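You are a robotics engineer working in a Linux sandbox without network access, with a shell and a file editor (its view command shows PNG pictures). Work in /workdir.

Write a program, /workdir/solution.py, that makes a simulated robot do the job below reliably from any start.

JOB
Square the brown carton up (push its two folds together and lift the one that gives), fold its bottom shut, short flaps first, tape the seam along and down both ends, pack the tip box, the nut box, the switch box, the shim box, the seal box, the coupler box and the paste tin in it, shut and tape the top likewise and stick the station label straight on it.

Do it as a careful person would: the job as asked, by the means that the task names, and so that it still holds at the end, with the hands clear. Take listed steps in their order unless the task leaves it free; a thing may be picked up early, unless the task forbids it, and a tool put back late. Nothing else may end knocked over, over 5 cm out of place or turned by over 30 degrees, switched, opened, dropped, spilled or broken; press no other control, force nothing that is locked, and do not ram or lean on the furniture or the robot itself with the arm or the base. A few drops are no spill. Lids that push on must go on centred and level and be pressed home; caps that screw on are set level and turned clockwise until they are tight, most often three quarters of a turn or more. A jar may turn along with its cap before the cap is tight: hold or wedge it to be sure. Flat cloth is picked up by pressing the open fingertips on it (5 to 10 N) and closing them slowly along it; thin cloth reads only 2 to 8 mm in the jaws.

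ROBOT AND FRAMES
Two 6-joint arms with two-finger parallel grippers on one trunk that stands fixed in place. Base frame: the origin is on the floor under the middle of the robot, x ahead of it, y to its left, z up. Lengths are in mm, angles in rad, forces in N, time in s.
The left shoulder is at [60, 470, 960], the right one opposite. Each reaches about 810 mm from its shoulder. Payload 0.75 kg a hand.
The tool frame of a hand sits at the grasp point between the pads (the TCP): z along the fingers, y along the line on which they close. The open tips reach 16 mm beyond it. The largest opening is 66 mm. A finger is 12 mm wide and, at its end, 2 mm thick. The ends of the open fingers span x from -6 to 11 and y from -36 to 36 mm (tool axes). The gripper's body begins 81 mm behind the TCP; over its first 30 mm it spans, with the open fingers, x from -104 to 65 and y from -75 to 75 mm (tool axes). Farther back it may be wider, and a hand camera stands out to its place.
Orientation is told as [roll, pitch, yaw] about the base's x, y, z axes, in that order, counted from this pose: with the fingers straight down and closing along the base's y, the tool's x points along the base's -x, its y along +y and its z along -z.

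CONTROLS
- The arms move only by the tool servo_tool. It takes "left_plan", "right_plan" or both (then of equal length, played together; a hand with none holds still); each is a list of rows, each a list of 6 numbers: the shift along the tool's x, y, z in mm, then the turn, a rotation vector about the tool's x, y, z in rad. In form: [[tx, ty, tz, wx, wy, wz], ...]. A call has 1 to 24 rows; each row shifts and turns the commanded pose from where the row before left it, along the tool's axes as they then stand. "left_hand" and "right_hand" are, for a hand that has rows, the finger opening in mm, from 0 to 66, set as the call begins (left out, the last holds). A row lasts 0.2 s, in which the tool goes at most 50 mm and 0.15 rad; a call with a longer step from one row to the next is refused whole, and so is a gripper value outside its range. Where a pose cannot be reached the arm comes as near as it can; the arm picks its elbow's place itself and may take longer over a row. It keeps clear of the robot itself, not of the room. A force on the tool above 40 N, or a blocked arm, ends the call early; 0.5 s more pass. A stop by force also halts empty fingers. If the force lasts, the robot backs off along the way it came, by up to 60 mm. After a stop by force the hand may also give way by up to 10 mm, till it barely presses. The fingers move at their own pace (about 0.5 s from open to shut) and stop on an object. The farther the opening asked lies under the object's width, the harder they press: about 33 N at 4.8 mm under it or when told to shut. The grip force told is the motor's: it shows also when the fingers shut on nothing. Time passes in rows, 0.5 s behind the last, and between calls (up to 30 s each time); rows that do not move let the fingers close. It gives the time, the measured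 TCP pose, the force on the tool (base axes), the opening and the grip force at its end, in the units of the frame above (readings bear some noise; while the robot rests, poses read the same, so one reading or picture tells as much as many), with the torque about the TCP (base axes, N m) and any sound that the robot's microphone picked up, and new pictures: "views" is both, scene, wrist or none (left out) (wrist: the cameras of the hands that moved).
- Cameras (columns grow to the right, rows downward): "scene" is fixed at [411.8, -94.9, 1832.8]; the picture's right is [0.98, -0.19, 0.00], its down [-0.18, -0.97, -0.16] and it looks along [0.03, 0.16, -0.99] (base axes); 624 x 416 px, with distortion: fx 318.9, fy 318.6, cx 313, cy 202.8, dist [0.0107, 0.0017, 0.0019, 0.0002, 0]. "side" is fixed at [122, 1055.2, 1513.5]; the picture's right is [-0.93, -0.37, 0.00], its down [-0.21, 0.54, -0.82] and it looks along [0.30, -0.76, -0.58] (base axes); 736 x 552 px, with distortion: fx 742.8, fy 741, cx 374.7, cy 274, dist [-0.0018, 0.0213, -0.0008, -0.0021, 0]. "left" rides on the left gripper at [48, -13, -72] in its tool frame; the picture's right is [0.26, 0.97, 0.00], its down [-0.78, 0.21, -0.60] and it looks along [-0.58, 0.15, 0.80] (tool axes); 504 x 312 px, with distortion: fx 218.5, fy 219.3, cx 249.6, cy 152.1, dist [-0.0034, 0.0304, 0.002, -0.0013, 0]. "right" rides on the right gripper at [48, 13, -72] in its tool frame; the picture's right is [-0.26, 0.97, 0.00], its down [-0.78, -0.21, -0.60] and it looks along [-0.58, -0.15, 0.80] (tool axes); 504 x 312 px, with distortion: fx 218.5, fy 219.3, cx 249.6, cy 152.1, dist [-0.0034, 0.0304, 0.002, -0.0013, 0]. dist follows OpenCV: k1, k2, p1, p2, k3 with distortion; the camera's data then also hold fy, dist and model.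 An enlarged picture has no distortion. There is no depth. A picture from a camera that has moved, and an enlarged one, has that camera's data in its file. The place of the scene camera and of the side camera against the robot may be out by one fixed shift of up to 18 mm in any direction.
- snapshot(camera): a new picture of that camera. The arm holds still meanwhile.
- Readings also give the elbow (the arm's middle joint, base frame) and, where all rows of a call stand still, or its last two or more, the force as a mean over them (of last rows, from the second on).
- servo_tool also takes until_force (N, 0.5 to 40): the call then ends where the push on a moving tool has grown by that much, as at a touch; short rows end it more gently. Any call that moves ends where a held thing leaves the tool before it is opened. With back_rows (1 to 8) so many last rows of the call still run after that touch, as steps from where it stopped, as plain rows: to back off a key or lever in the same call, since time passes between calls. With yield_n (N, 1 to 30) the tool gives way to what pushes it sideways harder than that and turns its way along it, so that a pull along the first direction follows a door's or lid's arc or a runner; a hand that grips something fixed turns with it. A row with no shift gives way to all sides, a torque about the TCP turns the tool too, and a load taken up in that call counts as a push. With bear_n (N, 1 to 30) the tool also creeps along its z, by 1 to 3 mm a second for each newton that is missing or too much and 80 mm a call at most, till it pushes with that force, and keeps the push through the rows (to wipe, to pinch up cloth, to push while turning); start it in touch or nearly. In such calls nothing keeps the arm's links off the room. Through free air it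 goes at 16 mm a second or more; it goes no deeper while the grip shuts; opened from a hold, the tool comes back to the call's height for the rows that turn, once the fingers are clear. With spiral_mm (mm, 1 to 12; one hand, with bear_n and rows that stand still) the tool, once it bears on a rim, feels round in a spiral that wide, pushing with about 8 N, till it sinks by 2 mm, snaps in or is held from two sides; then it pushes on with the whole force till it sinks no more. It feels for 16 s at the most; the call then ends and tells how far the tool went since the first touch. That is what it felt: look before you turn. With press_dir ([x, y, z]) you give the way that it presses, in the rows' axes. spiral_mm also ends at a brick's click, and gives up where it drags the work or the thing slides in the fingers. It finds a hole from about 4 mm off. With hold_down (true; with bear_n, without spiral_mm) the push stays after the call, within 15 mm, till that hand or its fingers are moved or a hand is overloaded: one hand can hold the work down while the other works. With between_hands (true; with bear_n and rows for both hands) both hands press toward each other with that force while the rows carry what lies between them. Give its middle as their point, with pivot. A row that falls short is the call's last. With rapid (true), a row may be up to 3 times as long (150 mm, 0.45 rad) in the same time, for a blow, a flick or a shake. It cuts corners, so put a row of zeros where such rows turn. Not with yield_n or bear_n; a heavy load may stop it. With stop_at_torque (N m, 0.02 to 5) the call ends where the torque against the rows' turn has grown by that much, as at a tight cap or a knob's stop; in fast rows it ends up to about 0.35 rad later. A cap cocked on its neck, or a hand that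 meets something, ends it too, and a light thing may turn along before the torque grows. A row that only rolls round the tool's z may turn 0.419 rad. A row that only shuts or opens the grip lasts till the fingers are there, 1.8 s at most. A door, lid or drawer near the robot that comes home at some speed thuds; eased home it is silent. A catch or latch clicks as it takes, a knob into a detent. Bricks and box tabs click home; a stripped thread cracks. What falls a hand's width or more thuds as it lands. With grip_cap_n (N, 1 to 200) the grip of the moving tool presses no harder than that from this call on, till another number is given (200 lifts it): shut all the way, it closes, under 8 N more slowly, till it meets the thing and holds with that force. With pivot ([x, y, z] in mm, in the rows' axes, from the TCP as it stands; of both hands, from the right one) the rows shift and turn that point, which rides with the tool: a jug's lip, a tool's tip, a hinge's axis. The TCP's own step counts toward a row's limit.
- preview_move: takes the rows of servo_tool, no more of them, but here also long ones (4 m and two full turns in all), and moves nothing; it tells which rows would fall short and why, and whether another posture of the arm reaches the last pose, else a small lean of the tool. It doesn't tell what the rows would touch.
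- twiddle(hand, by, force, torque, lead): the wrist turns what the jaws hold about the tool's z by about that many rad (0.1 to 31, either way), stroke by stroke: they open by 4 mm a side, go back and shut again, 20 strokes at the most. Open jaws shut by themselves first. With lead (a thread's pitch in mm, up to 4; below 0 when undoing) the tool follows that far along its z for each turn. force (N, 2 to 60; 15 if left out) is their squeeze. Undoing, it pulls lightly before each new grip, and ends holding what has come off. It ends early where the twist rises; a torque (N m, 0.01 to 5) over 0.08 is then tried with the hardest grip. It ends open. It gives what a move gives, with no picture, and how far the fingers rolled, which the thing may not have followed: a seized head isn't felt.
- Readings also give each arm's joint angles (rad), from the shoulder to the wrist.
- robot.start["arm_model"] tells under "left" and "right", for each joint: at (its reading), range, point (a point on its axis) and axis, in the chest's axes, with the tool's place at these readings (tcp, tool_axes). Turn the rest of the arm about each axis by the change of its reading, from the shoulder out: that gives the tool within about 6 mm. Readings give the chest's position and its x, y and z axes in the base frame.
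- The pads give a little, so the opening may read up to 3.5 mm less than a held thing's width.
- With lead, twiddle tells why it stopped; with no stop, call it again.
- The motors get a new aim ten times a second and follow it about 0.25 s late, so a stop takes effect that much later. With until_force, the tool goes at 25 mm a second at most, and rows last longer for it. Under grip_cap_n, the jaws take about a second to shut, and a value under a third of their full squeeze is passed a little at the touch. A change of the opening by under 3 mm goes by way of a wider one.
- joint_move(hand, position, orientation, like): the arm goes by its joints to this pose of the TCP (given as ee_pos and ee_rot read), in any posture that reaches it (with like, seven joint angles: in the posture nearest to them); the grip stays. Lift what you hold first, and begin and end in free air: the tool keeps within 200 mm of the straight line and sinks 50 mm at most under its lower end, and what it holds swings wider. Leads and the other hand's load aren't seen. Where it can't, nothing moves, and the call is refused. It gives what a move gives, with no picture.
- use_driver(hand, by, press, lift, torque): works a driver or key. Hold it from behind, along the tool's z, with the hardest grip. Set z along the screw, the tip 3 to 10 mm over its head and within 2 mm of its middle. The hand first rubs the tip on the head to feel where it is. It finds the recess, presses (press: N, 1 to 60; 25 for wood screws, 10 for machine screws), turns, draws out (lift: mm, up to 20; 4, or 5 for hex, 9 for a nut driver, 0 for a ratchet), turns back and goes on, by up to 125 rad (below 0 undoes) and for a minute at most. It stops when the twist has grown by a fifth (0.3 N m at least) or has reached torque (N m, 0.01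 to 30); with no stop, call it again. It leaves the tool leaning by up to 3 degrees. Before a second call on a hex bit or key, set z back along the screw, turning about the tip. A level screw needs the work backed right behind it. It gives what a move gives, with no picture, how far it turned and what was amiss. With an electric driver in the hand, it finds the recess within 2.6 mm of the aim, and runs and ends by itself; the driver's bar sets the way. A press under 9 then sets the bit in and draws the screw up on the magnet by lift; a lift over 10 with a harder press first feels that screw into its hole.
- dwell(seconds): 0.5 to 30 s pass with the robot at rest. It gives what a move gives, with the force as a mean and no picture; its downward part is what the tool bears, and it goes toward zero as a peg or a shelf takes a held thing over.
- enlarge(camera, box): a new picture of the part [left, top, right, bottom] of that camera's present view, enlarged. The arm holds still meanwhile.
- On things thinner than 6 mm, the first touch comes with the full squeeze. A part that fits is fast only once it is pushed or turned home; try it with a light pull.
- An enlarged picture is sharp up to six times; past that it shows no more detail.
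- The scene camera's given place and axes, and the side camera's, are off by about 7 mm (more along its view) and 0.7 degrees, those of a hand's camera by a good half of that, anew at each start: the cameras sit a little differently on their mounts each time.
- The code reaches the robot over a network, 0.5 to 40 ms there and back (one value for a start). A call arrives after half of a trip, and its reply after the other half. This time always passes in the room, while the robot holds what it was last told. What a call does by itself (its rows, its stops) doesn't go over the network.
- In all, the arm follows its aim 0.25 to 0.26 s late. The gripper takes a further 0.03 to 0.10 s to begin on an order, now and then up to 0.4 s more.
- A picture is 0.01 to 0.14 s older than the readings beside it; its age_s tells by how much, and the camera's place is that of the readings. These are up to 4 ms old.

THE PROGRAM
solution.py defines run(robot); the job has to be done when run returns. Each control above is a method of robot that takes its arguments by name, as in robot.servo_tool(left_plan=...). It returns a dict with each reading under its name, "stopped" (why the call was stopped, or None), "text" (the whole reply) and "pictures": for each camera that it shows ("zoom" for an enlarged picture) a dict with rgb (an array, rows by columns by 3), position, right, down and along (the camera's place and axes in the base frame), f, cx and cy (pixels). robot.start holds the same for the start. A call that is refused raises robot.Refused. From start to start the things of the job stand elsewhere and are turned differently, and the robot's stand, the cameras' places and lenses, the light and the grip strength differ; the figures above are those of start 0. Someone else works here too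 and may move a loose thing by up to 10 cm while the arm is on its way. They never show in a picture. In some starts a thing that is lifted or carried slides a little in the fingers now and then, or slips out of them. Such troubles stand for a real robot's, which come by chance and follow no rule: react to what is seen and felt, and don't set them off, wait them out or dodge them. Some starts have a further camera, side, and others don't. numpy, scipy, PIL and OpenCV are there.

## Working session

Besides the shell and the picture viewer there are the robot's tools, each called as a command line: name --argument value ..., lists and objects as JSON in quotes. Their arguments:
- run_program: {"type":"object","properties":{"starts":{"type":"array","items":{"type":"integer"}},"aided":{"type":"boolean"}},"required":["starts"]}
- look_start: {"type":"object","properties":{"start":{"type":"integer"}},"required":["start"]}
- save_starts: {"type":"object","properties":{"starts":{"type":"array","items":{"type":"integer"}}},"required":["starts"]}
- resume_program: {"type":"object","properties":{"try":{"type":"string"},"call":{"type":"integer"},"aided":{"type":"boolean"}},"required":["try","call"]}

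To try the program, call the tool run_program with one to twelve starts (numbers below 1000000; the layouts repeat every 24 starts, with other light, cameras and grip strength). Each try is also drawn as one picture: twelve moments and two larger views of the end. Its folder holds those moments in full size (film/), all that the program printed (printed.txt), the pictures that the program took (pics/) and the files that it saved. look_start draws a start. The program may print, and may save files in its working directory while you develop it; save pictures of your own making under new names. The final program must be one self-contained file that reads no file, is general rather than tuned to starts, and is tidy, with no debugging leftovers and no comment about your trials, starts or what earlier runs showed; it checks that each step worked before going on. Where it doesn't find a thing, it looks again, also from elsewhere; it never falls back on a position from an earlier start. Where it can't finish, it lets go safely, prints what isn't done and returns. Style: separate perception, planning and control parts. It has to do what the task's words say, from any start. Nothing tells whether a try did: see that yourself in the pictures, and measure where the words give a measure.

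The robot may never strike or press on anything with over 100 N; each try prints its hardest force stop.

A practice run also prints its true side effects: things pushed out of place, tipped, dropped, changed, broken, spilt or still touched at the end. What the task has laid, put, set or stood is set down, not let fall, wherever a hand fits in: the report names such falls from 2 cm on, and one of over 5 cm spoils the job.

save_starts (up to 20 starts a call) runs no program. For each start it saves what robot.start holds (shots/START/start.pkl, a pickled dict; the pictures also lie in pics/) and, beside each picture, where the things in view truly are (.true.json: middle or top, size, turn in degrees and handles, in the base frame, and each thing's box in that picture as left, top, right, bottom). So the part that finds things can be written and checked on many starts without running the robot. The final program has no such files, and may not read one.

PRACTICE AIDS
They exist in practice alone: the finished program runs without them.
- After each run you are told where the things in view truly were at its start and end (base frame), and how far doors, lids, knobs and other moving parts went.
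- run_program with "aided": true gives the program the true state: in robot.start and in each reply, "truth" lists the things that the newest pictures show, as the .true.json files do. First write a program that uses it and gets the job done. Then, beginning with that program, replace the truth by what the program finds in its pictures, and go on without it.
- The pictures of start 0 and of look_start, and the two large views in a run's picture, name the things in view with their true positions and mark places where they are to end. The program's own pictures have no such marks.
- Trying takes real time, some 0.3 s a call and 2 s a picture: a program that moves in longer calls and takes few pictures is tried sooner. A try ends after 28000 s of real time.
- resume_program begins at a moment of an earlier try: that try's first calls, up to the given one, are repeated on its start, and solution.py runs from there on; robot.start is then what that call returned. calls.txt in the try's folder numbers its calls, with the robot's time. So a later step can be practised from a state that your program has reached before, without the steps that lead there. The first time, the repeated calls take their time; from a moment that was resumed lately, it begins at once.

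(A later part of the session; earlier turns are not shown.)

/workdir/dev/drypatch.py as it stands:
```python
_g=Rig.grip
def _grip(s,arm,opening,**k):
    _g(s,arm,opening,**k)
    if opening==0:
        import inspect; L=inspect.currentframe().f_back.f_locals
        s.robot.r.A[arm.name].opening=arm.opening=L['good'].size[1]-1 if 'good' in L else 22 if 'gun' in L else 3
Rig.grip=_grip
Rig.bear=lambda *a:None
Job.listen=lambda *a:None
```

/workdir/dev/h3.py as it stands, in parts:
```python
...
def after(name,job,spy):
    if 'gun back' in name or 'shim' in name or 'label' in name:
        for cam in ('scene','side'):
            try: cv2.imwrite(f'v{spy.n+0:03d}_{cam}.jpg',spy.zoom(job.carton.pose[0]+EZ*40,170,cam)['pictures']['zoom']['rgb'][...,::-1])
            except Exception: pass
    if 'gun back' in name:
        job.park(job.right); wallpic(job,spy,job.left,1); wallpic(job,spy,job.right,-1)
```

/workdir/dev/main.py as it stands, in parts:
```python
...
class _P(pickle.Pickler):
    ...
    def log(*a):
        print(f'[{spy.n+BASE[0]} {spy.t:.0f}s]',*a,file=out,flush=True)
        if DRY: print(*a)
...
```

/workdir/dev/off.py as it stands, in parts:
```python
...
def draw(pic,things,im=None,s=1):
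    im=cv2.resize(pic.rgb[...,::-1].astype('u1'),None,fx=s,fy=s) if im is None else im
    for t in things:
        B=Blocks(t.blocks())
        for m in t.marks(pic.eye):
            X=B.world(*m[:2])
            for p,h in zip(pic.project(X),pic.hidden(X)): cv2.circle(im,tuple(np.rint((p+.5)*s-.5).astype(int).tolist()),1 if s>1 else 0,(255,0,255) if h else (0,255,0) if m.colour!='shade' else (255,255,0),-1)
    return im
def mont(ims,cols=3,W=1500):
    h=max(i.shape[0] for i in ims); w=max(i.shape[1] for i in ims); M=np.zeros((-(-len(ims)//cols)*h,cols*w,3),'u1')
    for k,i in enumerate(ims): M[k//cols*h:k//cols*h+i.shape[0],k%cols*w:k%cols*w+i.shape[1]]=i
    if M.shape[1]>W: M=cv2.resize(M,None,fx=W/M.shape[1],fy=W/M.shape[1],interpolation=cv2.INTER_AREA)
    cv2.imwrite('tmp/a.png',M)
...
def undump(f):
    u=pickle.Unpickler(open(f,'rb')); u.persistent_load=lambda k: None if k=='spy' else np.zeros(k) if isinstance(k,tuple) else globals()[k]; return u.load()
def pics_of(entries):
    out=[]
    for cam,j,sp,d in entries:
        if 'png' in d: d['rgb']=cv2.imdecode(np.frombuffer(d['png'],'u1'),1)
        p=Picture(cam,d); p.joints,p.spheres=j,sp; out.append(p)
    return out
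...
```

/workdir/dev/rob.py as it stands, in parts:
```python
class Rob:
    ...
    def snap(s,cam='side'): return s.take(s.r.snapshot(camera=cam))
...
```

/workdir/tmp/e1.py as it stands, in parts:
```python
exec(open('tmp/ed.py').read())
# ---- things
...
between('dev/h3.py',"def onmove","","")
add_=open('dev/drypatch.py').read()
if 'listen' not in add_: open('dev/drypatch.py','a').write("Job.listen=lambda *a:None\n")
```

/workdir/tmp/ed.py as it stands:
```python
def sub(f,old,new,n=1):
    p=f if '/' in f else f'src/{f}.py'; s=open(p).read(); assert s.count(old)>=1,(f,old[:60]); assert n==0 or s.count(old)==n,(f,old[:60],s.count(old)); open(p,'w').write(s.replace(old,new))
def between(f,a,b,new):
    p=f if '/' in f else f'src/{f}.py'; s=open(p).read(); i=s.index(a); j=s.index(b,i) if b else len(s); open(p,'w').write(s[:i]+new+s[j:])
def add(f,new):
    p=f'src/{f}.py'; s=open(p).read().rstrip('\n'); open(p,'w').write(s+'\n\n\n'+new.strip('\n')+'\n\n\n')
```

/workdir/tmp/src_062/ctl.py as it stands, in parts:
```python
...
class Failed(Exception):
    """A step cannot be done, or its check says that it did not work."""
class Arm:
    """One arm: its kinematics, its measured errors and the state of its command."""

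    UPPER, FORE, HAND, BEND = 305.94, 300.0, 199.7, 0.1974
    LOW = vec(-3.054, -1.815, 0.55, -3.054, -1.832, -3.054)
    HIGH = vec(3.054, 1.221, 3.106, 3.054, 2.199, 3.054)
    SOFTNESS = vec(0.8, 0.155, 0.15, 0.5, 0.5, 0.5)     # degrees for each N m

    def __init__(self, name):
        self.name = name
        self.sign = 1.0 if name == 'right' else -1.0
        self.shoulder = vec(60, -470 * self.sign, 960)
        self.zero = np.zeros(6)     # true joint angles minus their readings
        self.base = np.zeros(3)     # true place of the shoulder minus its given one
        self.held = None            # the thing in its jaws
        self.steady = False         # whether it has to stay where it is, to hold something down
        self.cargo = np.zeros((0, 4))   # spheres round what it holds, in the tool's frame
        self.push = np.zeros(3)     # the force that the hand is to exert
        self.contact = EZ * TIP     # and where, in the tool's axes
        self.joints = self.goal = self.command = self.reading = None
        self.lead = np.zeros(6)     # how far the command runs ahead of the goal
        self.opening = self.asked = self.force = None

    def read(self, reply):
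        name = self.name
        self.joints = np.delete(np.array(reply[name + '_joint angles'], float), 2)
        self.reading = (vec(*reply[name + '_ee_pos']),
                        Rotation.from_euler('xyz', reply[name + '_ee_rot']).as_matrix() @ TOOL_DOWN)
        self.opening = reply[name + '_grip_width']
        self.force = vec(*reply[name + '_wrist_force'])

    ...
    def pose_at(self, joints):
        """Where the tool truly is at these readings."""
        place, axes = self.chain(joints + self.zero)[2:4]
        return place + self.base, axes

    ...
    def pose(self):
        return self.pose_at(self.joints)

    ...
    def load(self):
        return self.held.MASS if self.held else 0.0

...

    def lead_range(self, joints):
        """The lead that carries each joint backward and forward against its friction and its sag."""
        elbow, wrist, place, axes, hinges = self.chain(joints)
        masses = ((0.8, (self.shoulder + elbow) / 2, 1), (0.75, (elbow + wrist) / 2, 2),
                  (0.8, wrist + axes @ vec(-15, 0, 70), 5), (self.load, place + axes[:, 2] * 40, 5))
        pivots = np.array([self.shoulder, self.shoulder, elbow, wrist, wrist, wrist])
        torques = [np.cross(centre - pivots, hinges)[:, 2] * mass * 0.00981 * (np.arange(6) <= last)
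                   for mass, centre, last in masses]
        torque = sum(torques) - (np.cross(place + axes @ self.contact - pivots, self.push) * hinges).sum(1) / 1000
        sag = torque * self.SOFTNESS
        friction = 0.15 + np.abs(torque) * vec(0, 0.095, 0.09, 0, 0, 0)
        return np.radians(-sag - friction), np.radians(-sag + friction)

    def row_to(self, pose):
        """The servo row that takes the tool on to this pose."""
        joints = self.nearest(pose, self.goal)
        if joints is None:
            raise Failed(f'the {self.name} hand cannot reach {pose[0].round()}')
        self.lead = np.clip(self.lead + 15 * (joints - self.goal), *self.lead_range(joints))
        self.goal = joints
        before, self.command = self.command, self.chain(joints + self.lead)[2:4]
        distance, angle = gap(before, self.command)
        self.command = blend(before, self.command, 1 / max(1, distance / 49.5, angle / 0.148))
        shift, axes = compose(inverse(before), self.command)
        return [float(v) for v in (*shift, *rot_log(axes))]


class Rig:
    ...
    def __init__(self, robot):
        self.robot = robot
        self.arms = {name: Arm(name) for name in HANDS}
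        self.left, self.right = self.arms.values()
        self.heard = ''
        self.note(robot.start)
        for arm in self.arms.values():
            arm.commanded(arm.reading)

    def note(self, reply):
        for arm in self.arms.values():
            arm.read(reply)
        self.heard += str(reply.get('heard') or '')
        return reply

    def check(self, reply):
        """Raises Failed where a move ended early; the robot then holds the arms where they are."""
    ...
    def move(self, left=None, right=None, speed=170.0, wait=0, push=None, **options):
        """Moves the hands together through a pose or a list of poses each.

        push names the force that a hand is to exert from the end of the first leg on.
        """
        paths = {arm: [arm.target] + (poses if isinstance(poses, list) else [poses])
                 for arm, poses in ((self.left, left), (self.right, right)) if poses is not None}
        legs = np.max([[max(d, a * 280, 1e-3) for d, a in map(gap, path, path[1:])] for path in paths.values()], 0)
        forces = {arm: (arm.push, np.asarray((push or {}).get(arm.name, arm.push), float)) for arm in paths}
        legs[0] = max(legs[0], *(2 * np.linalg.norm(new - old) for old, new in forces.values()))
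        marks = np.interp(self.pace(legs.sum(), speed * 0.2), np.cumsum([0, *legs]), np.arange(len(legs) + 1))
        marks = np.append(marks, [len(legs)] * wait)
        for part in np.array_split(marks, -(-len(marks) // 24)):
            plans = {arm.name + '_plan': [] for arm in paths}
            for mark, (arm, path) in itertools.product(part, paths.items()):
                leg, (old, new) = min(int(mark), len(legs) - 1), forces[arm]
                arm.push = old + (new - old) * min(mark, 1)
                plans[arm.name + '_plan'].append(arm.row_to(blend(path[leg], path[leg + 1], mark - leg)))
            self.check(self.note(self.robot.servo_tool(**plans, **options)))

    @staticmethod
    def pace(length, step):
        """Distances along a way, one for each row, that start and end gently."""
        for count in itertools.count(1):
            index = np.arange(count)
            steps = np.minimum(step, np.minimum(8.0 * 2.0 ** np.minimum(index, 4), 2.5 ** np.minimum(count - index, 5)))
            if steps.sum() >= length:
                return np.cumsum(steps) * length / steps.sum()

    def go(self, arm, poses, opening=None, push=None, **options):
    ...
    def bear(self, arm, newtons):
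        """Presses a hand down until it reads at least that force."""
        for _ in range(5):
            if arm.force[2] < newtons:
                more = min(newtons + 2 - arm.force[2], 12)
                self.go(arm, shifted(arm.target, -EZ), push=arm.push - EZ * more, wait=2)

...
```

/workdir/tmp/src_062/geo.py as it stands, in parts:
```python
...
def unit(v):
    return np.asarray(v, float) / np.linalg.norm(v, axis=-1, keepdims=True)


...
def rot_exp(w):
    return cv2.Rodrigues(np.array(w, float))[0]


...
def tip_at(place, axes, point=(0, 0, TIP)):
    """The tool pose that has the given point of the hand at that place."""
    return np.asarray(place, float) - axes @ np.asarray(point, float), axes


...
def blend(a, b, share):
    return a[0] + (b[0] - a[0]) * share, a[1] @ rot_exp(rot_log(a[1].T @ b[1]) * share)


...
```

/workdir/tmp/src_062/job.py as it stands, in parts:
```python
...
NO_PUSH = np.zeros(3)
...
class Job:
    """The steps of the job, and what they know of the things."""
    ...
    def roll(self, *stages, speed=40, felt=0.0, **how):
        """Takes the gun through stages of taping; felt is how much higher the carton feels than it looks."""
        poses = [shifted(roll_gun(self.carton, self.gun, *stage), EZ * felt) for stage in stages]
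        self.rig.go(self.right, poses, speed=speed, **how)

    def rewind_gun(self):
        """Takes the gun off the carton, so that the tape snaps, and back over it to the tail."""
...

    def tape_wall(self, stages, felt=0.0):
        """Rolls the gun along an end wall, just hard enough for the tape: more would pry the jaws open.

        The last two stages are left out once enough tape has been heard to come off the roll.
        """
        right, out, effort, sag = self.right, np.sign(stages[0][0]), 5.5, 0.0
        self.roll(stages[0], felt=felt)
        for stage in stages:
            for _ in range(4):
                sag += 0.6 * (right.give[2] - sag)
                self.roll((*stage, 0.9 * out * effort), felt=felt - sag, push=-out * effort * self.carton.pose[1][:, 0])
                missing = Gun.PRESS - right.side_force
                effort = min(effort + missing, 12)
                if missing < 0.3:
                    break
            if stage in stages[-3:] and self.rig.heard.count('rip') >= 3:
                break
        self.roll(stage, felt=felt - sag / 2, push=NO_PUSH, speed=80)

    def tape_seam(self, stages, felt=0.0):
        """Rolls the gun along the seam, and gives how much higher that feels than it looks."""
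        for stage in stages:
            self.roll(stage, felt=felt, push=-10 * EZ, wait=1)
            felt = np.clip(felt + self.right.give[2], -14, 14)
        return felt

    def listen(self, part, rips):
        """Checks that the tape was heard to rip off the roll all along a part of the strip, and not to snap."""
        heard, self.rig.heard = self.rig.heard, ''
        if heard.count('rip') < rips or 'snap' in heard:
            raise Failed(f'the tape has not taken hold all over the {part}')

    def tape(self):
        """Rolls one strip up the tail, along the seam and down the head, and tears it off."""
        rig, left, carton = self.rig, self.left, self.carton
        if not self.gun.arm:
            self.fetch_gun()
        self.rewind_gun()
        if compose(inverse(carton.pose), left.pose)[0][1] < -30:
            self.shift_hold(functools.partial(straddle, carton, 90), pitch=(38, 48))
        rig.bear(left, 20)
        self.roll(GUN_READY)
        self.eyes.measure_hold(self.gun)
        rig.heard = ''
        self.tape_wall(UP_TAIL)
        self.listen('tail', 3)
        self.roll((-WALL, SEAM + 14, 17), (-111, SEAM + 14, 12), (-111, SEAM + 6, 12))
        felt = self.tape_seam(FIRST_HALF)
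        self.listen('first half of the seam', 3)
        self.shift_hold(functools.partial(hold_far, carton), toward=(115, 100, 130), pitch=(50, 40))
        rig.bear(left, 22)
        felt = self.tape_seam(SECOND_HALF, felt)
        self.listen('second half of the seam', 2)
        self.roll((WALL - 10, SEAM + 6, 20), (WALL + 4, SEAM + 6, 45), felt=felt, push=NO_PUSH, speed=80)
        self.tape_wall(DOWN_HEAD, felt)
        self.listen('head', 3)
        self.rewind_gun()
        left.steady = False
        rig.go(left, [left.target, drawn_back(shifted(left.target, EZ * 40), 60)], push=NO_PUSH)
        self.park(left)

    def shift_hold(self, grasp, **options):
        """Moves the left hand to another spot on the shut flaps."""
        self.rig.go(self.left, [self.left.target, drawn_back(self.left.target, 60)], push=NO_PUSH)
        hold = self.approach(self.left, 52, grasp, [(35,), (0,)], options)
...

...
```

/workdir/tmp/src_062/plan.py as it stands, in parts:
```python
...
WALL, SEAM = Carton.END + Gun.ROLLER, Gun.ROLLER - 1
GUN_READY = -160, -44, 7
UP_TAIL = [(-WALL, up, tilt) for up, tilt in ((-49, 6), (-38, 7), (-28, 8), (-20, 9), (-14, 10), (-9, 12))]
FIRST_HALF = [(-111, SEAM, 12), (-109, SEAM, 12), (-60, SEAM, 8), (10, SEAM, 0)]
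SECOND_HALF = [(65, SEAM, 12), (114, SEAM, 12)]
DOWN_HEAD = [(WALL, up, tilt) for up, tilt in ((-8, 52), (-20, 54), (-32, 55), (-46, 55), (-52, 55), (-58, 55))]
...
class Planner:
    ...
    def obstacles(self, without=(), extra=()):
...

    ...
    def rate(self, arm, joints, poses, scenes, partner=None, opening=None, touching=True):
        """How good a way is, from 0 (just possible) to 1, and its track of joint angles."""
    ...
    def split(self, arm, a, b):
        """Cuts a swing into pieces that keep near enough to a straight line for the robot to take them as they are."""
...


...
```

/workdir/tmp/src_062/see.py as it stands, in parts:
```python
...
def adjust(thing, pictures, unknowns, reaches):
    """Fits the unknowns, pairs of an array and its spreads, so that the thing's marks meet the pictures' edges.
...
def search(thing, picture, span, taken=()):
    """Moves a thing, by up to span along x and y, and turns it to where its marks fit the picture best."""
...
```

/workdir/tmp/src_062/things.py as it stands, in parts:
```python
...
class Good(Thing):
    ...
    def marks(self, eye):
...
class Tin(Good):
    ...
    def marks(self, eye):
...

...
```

View /workdir/tmp/a.png

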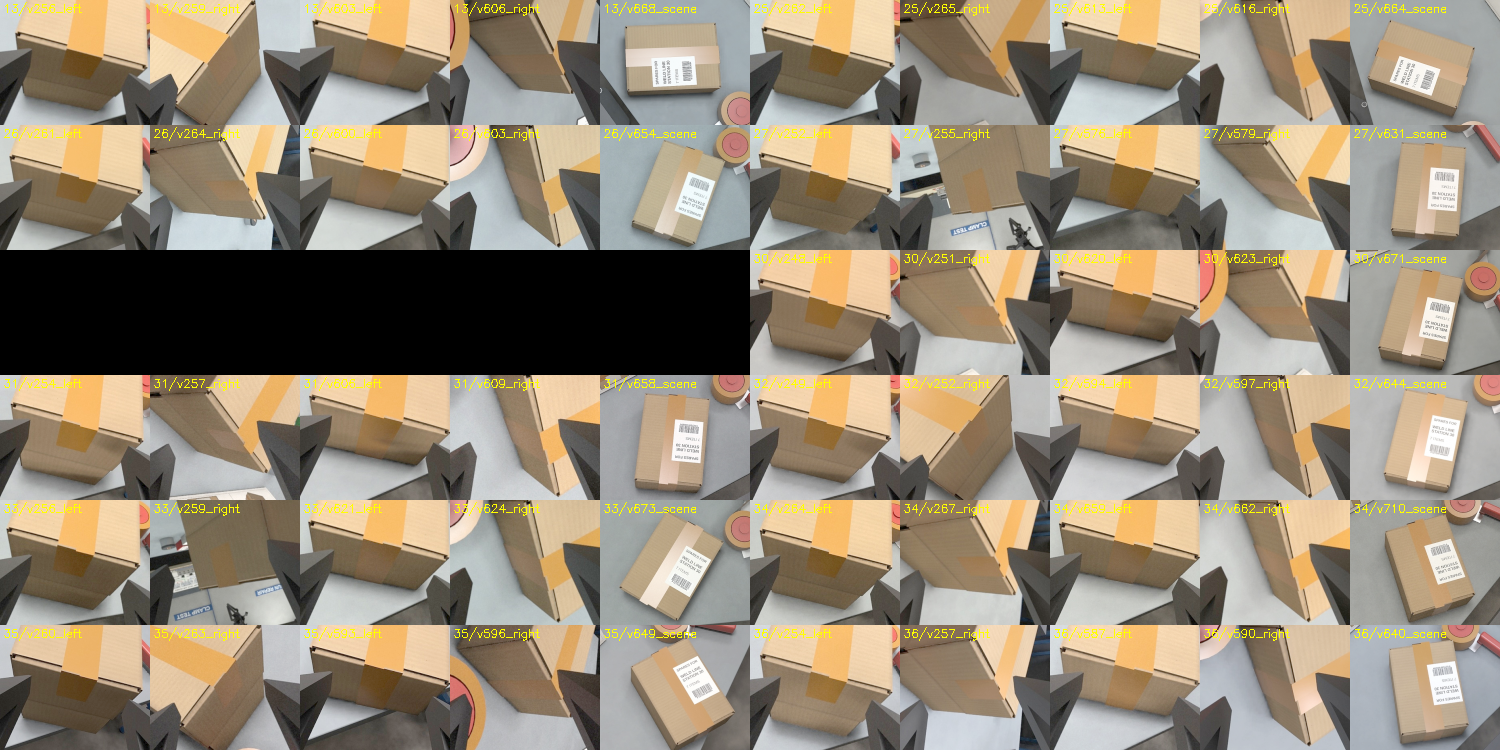

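```bash
cd /workdir && ./dl 062_start28 183 205 170 | grep -v "^\[[0-9]* [0-9]*s\] *mv" | cut -c1-190 | head -24; echo; grep -n -B9 -A6 "PRINT While putting" runs/062_start32/dev.txt | sed 's/  */ /g; s/\. / /g; s/nan/_/g' | cut -c1-230
```

```text
[187 280s] see carton True 0.99 78 [444.9 -51.5 153.9 91.1 0 90 90 90 90] ERR [1.7 3.9 0.3 0.9 0 0.3 0 0.3 0]
[188 282s] STEP 6 fetching the tape gun
[188 282s] plan right 0.82 ('pick_gun', {'askew': 0}, ([0.5, 0.5, 1.9, -1.7, 0.5, -1])) 0.0s slack 0.54 q2@5/6 step 0.13 room (8, 2, 'sph44@[412 -271 765]')
[192 289s] see tape gun True 0.97 32 [743.3 -347.1 -5.1] ERR [4.4 9.2 0.9]
[195 294s] roller [413.7 -130.6 -111.5] tilt -82 cant 56.8 skew 6.6 hold [-174.3 39.7 -2.3] 30.8 Fw 0.2
[195 294s] plan right 0.66 ('carry_gun', {'height': 1215, 'swerve': 0}, ([0.4, 0.4, 1.2, 0 , 1.7, -2.3])) 0.2s slack 0.15 q3@24/25 step 0.09 room (15, 7, 'sph51@[549 -182
[198 304s] roller [-158.1 -14.1 -45.7] tilt 6 cant -5.9 skew -1.3 hold [-178 34.1 -7.2] 32.0 Fw 0.4
[199 305s] STEP 7 taping the bottom
[200 306s] roller [-159.7 -21.7 -42.6] tilt 6 cant -6.9 skew -1.0 hold [-177.6 34.1 -6.6] 32.2 Fw 0.2
[201 306s] hold True 0.51 23 [-174.8 34.5 0.9 31.8] true [-177.6 34.1 -6.6] 32.2 roller err [-2.1 3 -8.8]
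[202 308s] roller [-136.4 1.8 -53.1] tilt 5 cant -1.0 skew 0.8 hold [-177.5 33.8 -7] 31.8 Fw 0.5
[203 309s] roller [-132.2 1.9 -53.7] tilt 5 cant 0.7 skew -1.2 hold [-178.8 34.1 -7] 31.6 Fw 3.6
[204 310s] !! ['heard: rip']
[204 310s] roller [-129.9 0.1 -51] tilt 5 cant 0.8 skew -2.0 hold [-180.4 34 -7.7] 32.1 Fw 4.8
[205 311s] roller [-130.2 3.4 -57.3] tilt 4 cant 0.2 skew -2.1 hold [-185.1 33.3 -5.9] 32.8 Fw 6.3
[205 311s] roller [-130.2 3.4 -57.3] tilt 4 cant 0.2 skew -2.1 hold [-185.1 33.3 -5.9] 32.8 Fw 7.4
[205] PRINT While taping the bottom: the right hand cannot reach [573 -128 1081]

540-[569 903s] mv r [ 534 -155 987.] give [-0 1 -5.] F [-4 -2 -2.] g22 C [400 -60 145 88 0 90 90 90 _]
541-[569 903s] roller [-144.2 -1.5 -45.7] tilt 2 cant -1.8 skew 0.2 hold [-187.3 27.1 -4.3] 38.7 Fw 0.7
542-[570 905s] mv l [430 38 931.] give [ 1 -1 -1.] F [ 4 -3 -5.] g52 C [400 -60 145 88 0 90 90 90 _]
543-[572 908s] STEP 23 putting the tape gun back
544-[572 908s] plan right 0.94 ('carry_gun', {'height': 1215, 'swerve': 50}, array([ 0.4, -0.2, 1.9, -0 , 1.4, -2.4])) 0.0s slack 0.69 q6@0/26 step 0.10 room (11, 7, 'sph51@[ 471 -210 811.]')
545-[574 915s] mv r [ 315 -349 998.] give [-2 -1 -2.] F [ 7 3 -4.] g22 C [400 -60 145 88 0 _ 90 90 _]
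546-[574 915s] roller [ 201.3 -298.5 -7.1] tilt -27 cant 26.9 skew 48.9 hold [-188.3 36.4 -11.4] 33.0 Fw 0.2
547-[574 915s] plan right 0.98 ('pick_gun', {'askew': 0, 'ahead': 0}, array([ 0.7, 0.2, 2.4, -2 , 0.6, -0.6])) 0.0s slack 0.61 q3@3/4 step 0.15 room (23, 1, 'sph51@[ 582 -369 777.]')
548-[575 917s] !! ['stopped (right hand): the force on the tool passed its limit at 45 N (the readings are from after the stop); the commanded pose is now the measured one']
549:[575] PRINT While putting the tape gun back: a move ended early (stopped (right hand): the force on the tool passed its limit at 45 N (the readings are from after the stop); the commanded pose is now the measured one)
550-[576 918s] mv l [ 340 565 1068.] give [0 0 0.] F [-1 -1 -3.] g52 C [400 -60 145 88 0 90 _ 90 _]
551-[577 918s] mv r [ 351 -411 899.] give [-0 -0 -0.] F [-3 -1 -5.] g23 C [400 -60 145 88 0 90 _ 90 _]
552-[577 918s] roller [-296 385.1 -53.5] tilt 51 cant 44.5 skew -36.1 hold [-182.2 35.1 -3.7] 29.9 Fw 0.0
553-[578 920s] mv r [ 341 -394 961.] give [7 3 8.] F [ 3 0 -9.] g23 C [400 -60 145 88 0 90 _ 90 _]
554-[578 920s] roller [-280.7 374.6 10 ] tilt 51 cant 44.9 skew -35.5 hold [-182.8 34.5 -4.4] 29.8 Fw 0.0
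555-[579 920s] see carton True 0.97 113 [396.1 -56.5 145.2 88.5 0 90 90 90 90 ] ERR [-3.9 3.9 0.2 0.1 -0.1 _ _ -0.1 0 ]
```

```bash
cd /workdir && cat > tmp/e2.py <<'E'
exec(open('tmp/ed.py').read())
sub('ctl',"""    UPPER, FORE, HAND, BEND = 305.94, 300.0, 199.7, 0.1974
""","""    UPPER, FORE, HAND, BEND, REACH = 305.94, 300.0, 199.7, 0.1974, 595.0
""")
sub('ctl',"""    def lead_range(self, joints):""",'''    def within_reach(self, pose):
        """The pose, leaning about the point of contact as far as the wrist needs to stay within reach."""
        spot, wrist = pose[0] + pose[1] @ self.contact, pose[0] - pose[1][:, 2] * self.HAND
        reach = wrist - self.shoulder - self.base
        axis = np.cross(unit(reach), wrist - spot)
        lean = axis * max(0, np.linalg.norm(reach) - self.REACH) / (axis @ axis + 1)
        if np.linalg.norm(lean) > 0.2:
            raise Failed(f'the {self.name} hand cannot reach {spot.round()}')
        return tip_at(spot, rot_exp(lean) @ pose[1], self.contact)

    def lead_range(self, joints):''')
sub('ctl',"""        if joints is None:
            raise Failed(f'the {self.name} hand cannot reach {pose[0].round()}')
        self.lead""","        self.lead")
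between('ctl',"        for part in np.array_split(marks","    @staticmethod\n    def pace",'''        rows = [(min(mark, 1), {arm: arm.within_reach(blend(*path[leg:leg + 2], mark - leg))
                                for arm, path in paths.items()})
                for mark, leg in zip(marks, np.minimum(marks.astype(int), len(legs) - 1))]
        for part in np.array_split(range(len(rows)), -(-len(rows) // 24)):
            plans = {arm.name + '_plan': [] for arm in paths}
            for index, (arm, (old, new)) in itertools.product(part, forces.items()):
                share, poses = rows[index]
                arm.push = old + (new - old) * share
                plans[arm.name + '_plan'].append(arm.row_to(poses[arm]))
            self.check(self.note(self.robot.servo_tool(**plans, **options)))

''')
sub('ctl',"        self.heard = ''\n","        self.rips = 0       # how often tape has been heard to rip off its roll since it last snapped\n")
sub('ctl',"""        self.heard += str(reply.get('heard') or '')
""","""        *before, after = str(reply.get('heard')).split('snap')
        self.rips = after.count('rip') + (0 if before else self.rips)
""")
sub('job',"def tape_wall(self, stages, felt=0.0):","def tape_wall(self, stages, rips, felt=0.0):")
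sub('job',"once enough tape has been heard to come off the roll","once so many rips of the tape have been heard")
sub('job',"self.rig.heard.count('rip') >= 3","self.rig.rips >= rips")
between('job',"    def listen(self","    def tape(self):",'''    @contextlib.contextmanager
    def listening(self, part, rips):
        """Checks that the tape is heard to rip off the roll all along a part of the strip, and not to snap."""
        rips += self.rig.rips
        yield rips
        if self.rig.rips < rips:
            raise Failed(f'the tape has not taken hold all over the {part}')

''')
between('job',"        rig.heard = ''","        self.rewind_gun()\n        left.steady",'''        rig.rips = 0
        with self.listening('tail', 3) as rips:
            self.tape_wall(UP_TAIL, rips)
        with self.listening('first half of the seam', 3):
            self.roll((-WALL, SEAM + 14, 17), (-111, SEAM + 14, 12), (-111, SEAM + 6, 12))
            felt = self.tape_seam(FIRST_HALF)
        with self.listening('second half of the seam', 2):
            self.shift_hold(functools.partial(hold_far, carton), toward=(115, 100, 130), pitch=(50, 40))
            rig.bear(left, 22)
            felt = self.tape_seam(SECOND_HALF, felt)
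        with self.listening('head', 3) as rips:
            self.roll((WALL - 10, SEAM + 6, 20), (WALL + 4, SEAM + 6, 45), felt=felt, push=NO_PUSH, speed=80)
            self.tape_wall(DOWN_HEAD, rips, felt)
''')
sub('plan',"((-49, 6), (-38, 7), (-28, 8), (-20, 9), (-14, 10), (-9, 12))","((-45, 6), (-34, 7), (-24, 8), (-17, 9), (-12, 10), (-8, 12))")
sub('dev/drypatch.py',"Job.listen=lambda *a:None","Job.listening=lambda *a:contextlib.nullcontext(0)")
open('dev/drypatch.py','a').write('''
_tr=Job.travel
def _travel(s,arm,q,*a):
    if arm.held is s.gun:
        sc,T=s.planner.rate(arm,arm.joints,[blend(arm.pose,arm.pose_at(q),x) for x in (.2,.4,.6,.8,1)],s.planner.obstacles())
        print('pair','straight %.2f'%sc,T is not None and '%.2f q5 %.2f st %.2f'%(np.abs(T[-1]-q).max(),np.abs(T[:,4]).min(),np.abs(np.diff(T,axis=0)).max()))
    _tr(s,arm,q,*a)
Job.travel=_travel
''')
E
python3 tmp/e2.py && grep -m1 "heard" runs/062_start25/dev.txt; python3 - <<'E'
import pickle
L=pickle.load(open('/workdir/runs/062_start25/log.pkl','rb')); print([r['heard'] for r in L if 'snap' in str(r.get('heard'))])
E
./mk last=10 && ./dryall | sed 's/carry[^;]*;//g; s/pair//g'
```

```text
[211 318s]   !! ['heard: rip']
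['snap', 'rip, snap, rip', 'snap, rip', 'snap', 'snap']
0:   straight -0.31 0.00 q5 0.21 st 0.75;  straight -0.33 0.00 q5 0.20 st 0.76; OK t=369 real=13
1:  DRAG carton [ 0. 12.  0.];   straight 1.00 0.00 q5 0.61 st 0.32;  straight 1.00 0.00 q5 0.60 st 0.32; OK t=378 real=17
2:  DRAG carton [-25.   0.   0.];   straight 0.55 0.00 q5 0.40 st 0.49;  straight 0.54 0.00 q5 0.39 st 0.50; OK t=378 real=17
3:   straight -0.12 0.00 q5 0.25 st 0.67;  straight -0.12 0.00 q5 0.24 st 0.67; OK t=364 real=16
4:   straight 0.75 0.00 q5 0.43 st 0.42;  straight 0.76 0.00 q5 0.43 st 0.41; OK t=366 real=14
5:  DRAG carton [ 0.  0. -6.];   straight -0.18 0.00 q5 0.27 st 0.70;  straight -0.22 0.00 q5 0.27 st 0.71; OK t=379 real=15
6:   straight 0.54 0.00 q5 0.41 st 0.50;  straight 0.53 0.00 q5 0.41 st 0.50; OK t=366 real=11
7:   straight 0.36 0.00 q5 0.35 st 0.57;  straight -0.22 0.00 q5 0.27 st 0.72; OK t=365 real=10
8:   straight 0.63 0.00 q5 0.47 st 0.41;  straight 0.38 0.00 q5 0.47 st 0.41; OK t=369 real=12
9:   straight -0.05 0.00 q5 0.30 st 0.64;  straight -0.08 0.00 q5 0.29 st 0.65; OK t=366 real=15
10:  DRAG carton [  0. -12.   0.];   straight 0.34 0.00 q5 0.37 st 0.57;  straight 0.31 0.00 q5 0.36 st 0.59; OK t=381 real=11
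11:   straight -0.99 0.00 q5 0.19 st 1.04;  straight -1.06 0.00 q5 0.19 st 1.08; OK t=369 real=10
13:   straight 0.51 0.00 q5 0.40 st 0.50;  straight 0.35 0.00 q5 0.39 st 0.51; OK t=367 real=13
```

```bash
cd /workdir && cat > rips <<'E'
#!/usr/bin/env python3
# rips RUNNO : where the rips were heard
import sys,re,glob
for r in sorted(glob.glob(f'runs/{sys.argv[1]}_start*')):
    h='';on=False;o=[]
    for l in open(r+'/dev.txt'):
        if 'STEP' in l:
            if on: print(r[14:],len(o),*o,'| y',round(min(Y)),round(max(Y)),'pitch',P[0],P[-1])
            on='taping' in l; o=[];Y=[];P=[]
        if 'heard: ' in l: h+=' '+re.search(r"heard: ([^']*)",l)[1]
        m=re.match(r'\[(\d+) .*roller \[(.*?)\] tilt.*\] (\S+) Fw',l)
        if m and on:
            x,y,z=[float(v) for v in m[2].split()]
            for w in re.findall('rip|snap',h):
                if w=='rip': o.append(('%.0f'%x if abs(x)<122 else 'z%.0f'%z)); Y.append(y);P.append(m[3])
                elif len(o)<10: o=[];Y=[]
        if m: h=''
E
chmod +x rips; ./rips 062; grep -B3 -A1 "out of sight" runs/062_start32/dev.txt | sed 's/  */ /g' | cut -c1-150;  grep -H "see .* False" runs/062_start*/dev.txt | sed 's/  */ /g' | cut -c1-190
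```

```text
13 15 z-46 z-32 z-18 z-12 -110 -67 6 6 63 63 63 112 z-13 z-30 z-46 | y -8 -2 pitch 31.7 30.7
13 14 z-45 z-32 z-14 z-20 -108 -64 10 10 66 66 113 z-12 z-34 z-47 | y -2 3 pitch 32.0 31.3
25 13 z-48 z-35 z-19 -111 -65 5 5 64 112 112 z-10 z-32 z-45 | y 0 5 pitch 38.4 38.5
25 14 z-47 z-38 z-18 z-21 -112 -67 4 63 63 107 107 z-14 z-33 z-45 | y -6 1 pitch 38.3 35.8
26 13 z-47 z-34 z-17 -108 -65 7 65 65 110 110 z-14 z-31 z-44 | y 0 5 pitch 37.1 37.3
26 13 z-48 z-34 z-13 -110 -66 7 7 62 109 109 z-16 z-34 z-44 | y -7 -4 pitch 35.6 34.7
27 13 z-46 z-34 z-16 -109 -69 3 60 60 106 106 z-13 z-35 z-47 | y -1 5 pitch 36.4 36.7
27 13 z-46 z-35 z-16 -109 -64 8 8 64 111 111 z-12 z-33 z-44 | y -8 -2 pitch 35.7 35.1
28 1 z-51 | y 0 0 pitch 32.1 32.1
30 13 z-50 z-37 z-18 -109 -63 8 8 61 111 111 z-12 z-28 z-45 | y -6 0 pitch 31.9 31.3
30 13 z-49 z-38 z-18 -110 -62 10 10 66 110 110 z-13 z-29 z-44 | y 0 7 pitch 32.4 31.5
31 14 z-52 z-30 z-20 z-22 -108 -65 8 8 64 114 114 z-13 z-30 z-45 | y -1 3 pitch 32.0 32.6
31 13 z-48 z-40 z-19 -108 -63 7 7 68 68 115 z-12 z-32 z-45 | y -4 3 pitch 29.3 29.7
32 13 z-50 z-39 z-15 -114 -67 4 61 61 111 111 z-13 z-32 z-46 | y -1 5 pitch 36.8 36.9
32 13 z-43 z-33 z-16 -111 -65 6 6 66 115 115 z-13 z-30 z-46 | y 0 4 pitch 39.8 38.9
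33 13 z-52 z-39 z-20 -109 -66 7 7 62 110 110 z-12 z-29 z-44 | y 3 6 pitch 31.6 31.2
33 13 z-48 z-39 z-20 -108 -64 6 64 64 111 111 z-14 z-32 z-46 | y -8 -2 pitch 32.5 31.1
34 13 z-49 z-37 z-18 -108 -66 9 9 67 113 113 z-10 z-32 z-44 | y -1 3 pitch 31.1 29.6
34 13 z-49 z-37 z-19 -107 -64 6 6 67 112 112 z-14 z-32 z-45 | y 0 5 pitch 32.9 31.6
35 13 z-52 z-35 z-16 -105 -62 9 9 68 68 111 z-9 z-30 z-44 | y 3 7 pitch 33.7 33.0
35 13 z-52 z-38 z-18 -107 -63 6 6 63 114 114 z-14 z-32 z-44 | y 1 9 pitch 34.2 33.1
36 13 z-49 z-38 z-16 -116 -67 4 63 63 108 108 z-11 z-31 z-44 | y -2 3 pitch 36.4 36.0
36 13 z-43 z-34 z-14 -111 -66 6 62 62 114 114 z-13 z-31 z-44 | y -6 1 pitch 36.9 35.8
[407 633s] see coupler box False 1.00 12 [418.4 403. 81.6] ERR [-5.6 5. -0.4]
[408 633s] see coupler box False 1.00 12 [418.4 403. 81.6] ERR [-5.6 5. -0.4]
[410 636s] see coupler box True 1.00 36 [418.4 402.8 81.6] ERR [-5.6 4.8 -0.4]
[410] PRINT While packing the coupler box: the coupler box was out of sight
[411 637s] mv l [ 341. 564. 1066.] give [-0. -0. -2.] F [-1. 0. 0.] g58 C [412. 60. 91. 90. 0. nan -0. nan nan]
runs/062_start13/dev.txt:[185 286s] see carton False 0.57 40 [397.8 -60.2 153.1 89.4 0. 90. 90. 90. 90. ] ERR [-0.3 6.2 -0.9 -0.7 0.1 -0.3 0. -0.3 0. ]
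runs/062_start32/dev.txt:[406 633s] see coupler box False 0.56 19 [418.4 403. 81.6] ERR [-5.6 5. -0.4]
runs/062_start32/dev.txt:[407 633s] see coupler box False 1.00 12 [418.4 403. 81.6] ERR [-5.6 5. -0.4]
runs/062_start32/dev.txt:[408 633s] see coupler box False 1.00 12 [418.4 403. 81.6] ERR [-5.6 5. -0.4]
runs/062_start32/dev.txt:[434 668s] see paste tin False 0.54 14 [498.9 406.2 0. ] ERR [-6.1 5.2 0. ]
runs/062_start33/dev.txt:[438 682s] see paste tin False 0.50 16 [563.2 331. 0. ] ERR [ 0.2 -2. 0. ]
runs/062_start34/dev.txt:[424 652s] see seal box False 0.00 0 [458.7 301.5 -88.6] ERR [ 0.7 -3.5 -0.6]
runs/062_start34/dev.txt:[430 658s] see seal box False 0.00 0 [428.7 301.5 -88.6] ERR [-4.3 -4.5 -0.6]
runs/062_start35/dev.txt:[190 293s] see tape gun False 0.56 25 [ 676.3 -275.3 18.7] ERR [-2.3 -5.7 -0.3]
runs/062_start35/dev.txt:[473 733s] see carton False 0.54 108 [411.7 62.5 91.1 88.1 0. 0. 78. 0. 78. ] ERR [-4.4 -6.4 -1.3 -0.8 -0. -1. 2.9 -0.9 3.5]
```

```bash
cd /workdir && cat > sv <<'E'
#!/usr/bin/env python3
# sv cols RUN:NNN ... : re-run saved looks
exec(open('dev/off.py').read())
ims=[]
for f in sys.argv[2:]:
    r,n=f.split(':'); t,a,k,tr,E=undump(f'runs/{r}/see{n}.pkl'); P=pics_of(E)
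    t0=copy.deepcopy(t); search(t,P[0],110); print(f,(t.state-t0.state)[:3],'%.2f %d'%adjust(t,P,[(t.state,t.spreads)],t.REACHES),None if tr is None else t.state-tr,P[0].camera.grey)
    ims+=[draw(p,[t]) for p in P]
mont(ims,int(sys.argv[1]))
E
chmod +x sv; ./sv 4 062_start32:406 062_start32:434 062_start33:438 062_start34:424 062_start35:190 062_start35:473
```

```text
062_start32:406 [-2.  4.  0.] 0.56 19 [-7.4  6.7 -0.9] [176.5 177.6 178.3]
062_start32:434 [2. 4. 0.] 0.54 14 [-3.5 10.1  0. ] [176.5 177.6 178.3]
062_start33:438 [2. 0. 0.] 0.50 16 [ 1.4 -2.3  0. ] [133.  137.4 134.1]
062_start34:424 [  0.  -30.    7.5] 0.00 0 [  0.7 -33.5   6.9] [124.9 126.1 120.4]
062_start35:190 [-4.  0.  0.] 0.56 25 [-3.4 -6.  -0.5] [140.  142.3 144.3]
062_start35:473 [5. 0. 0.] 0.54 108 [ 1.1 -4.9 -0.1  1.3 -0.  -1.   2.8 -0.9  0.9] [140.  142.3 144.3]
```

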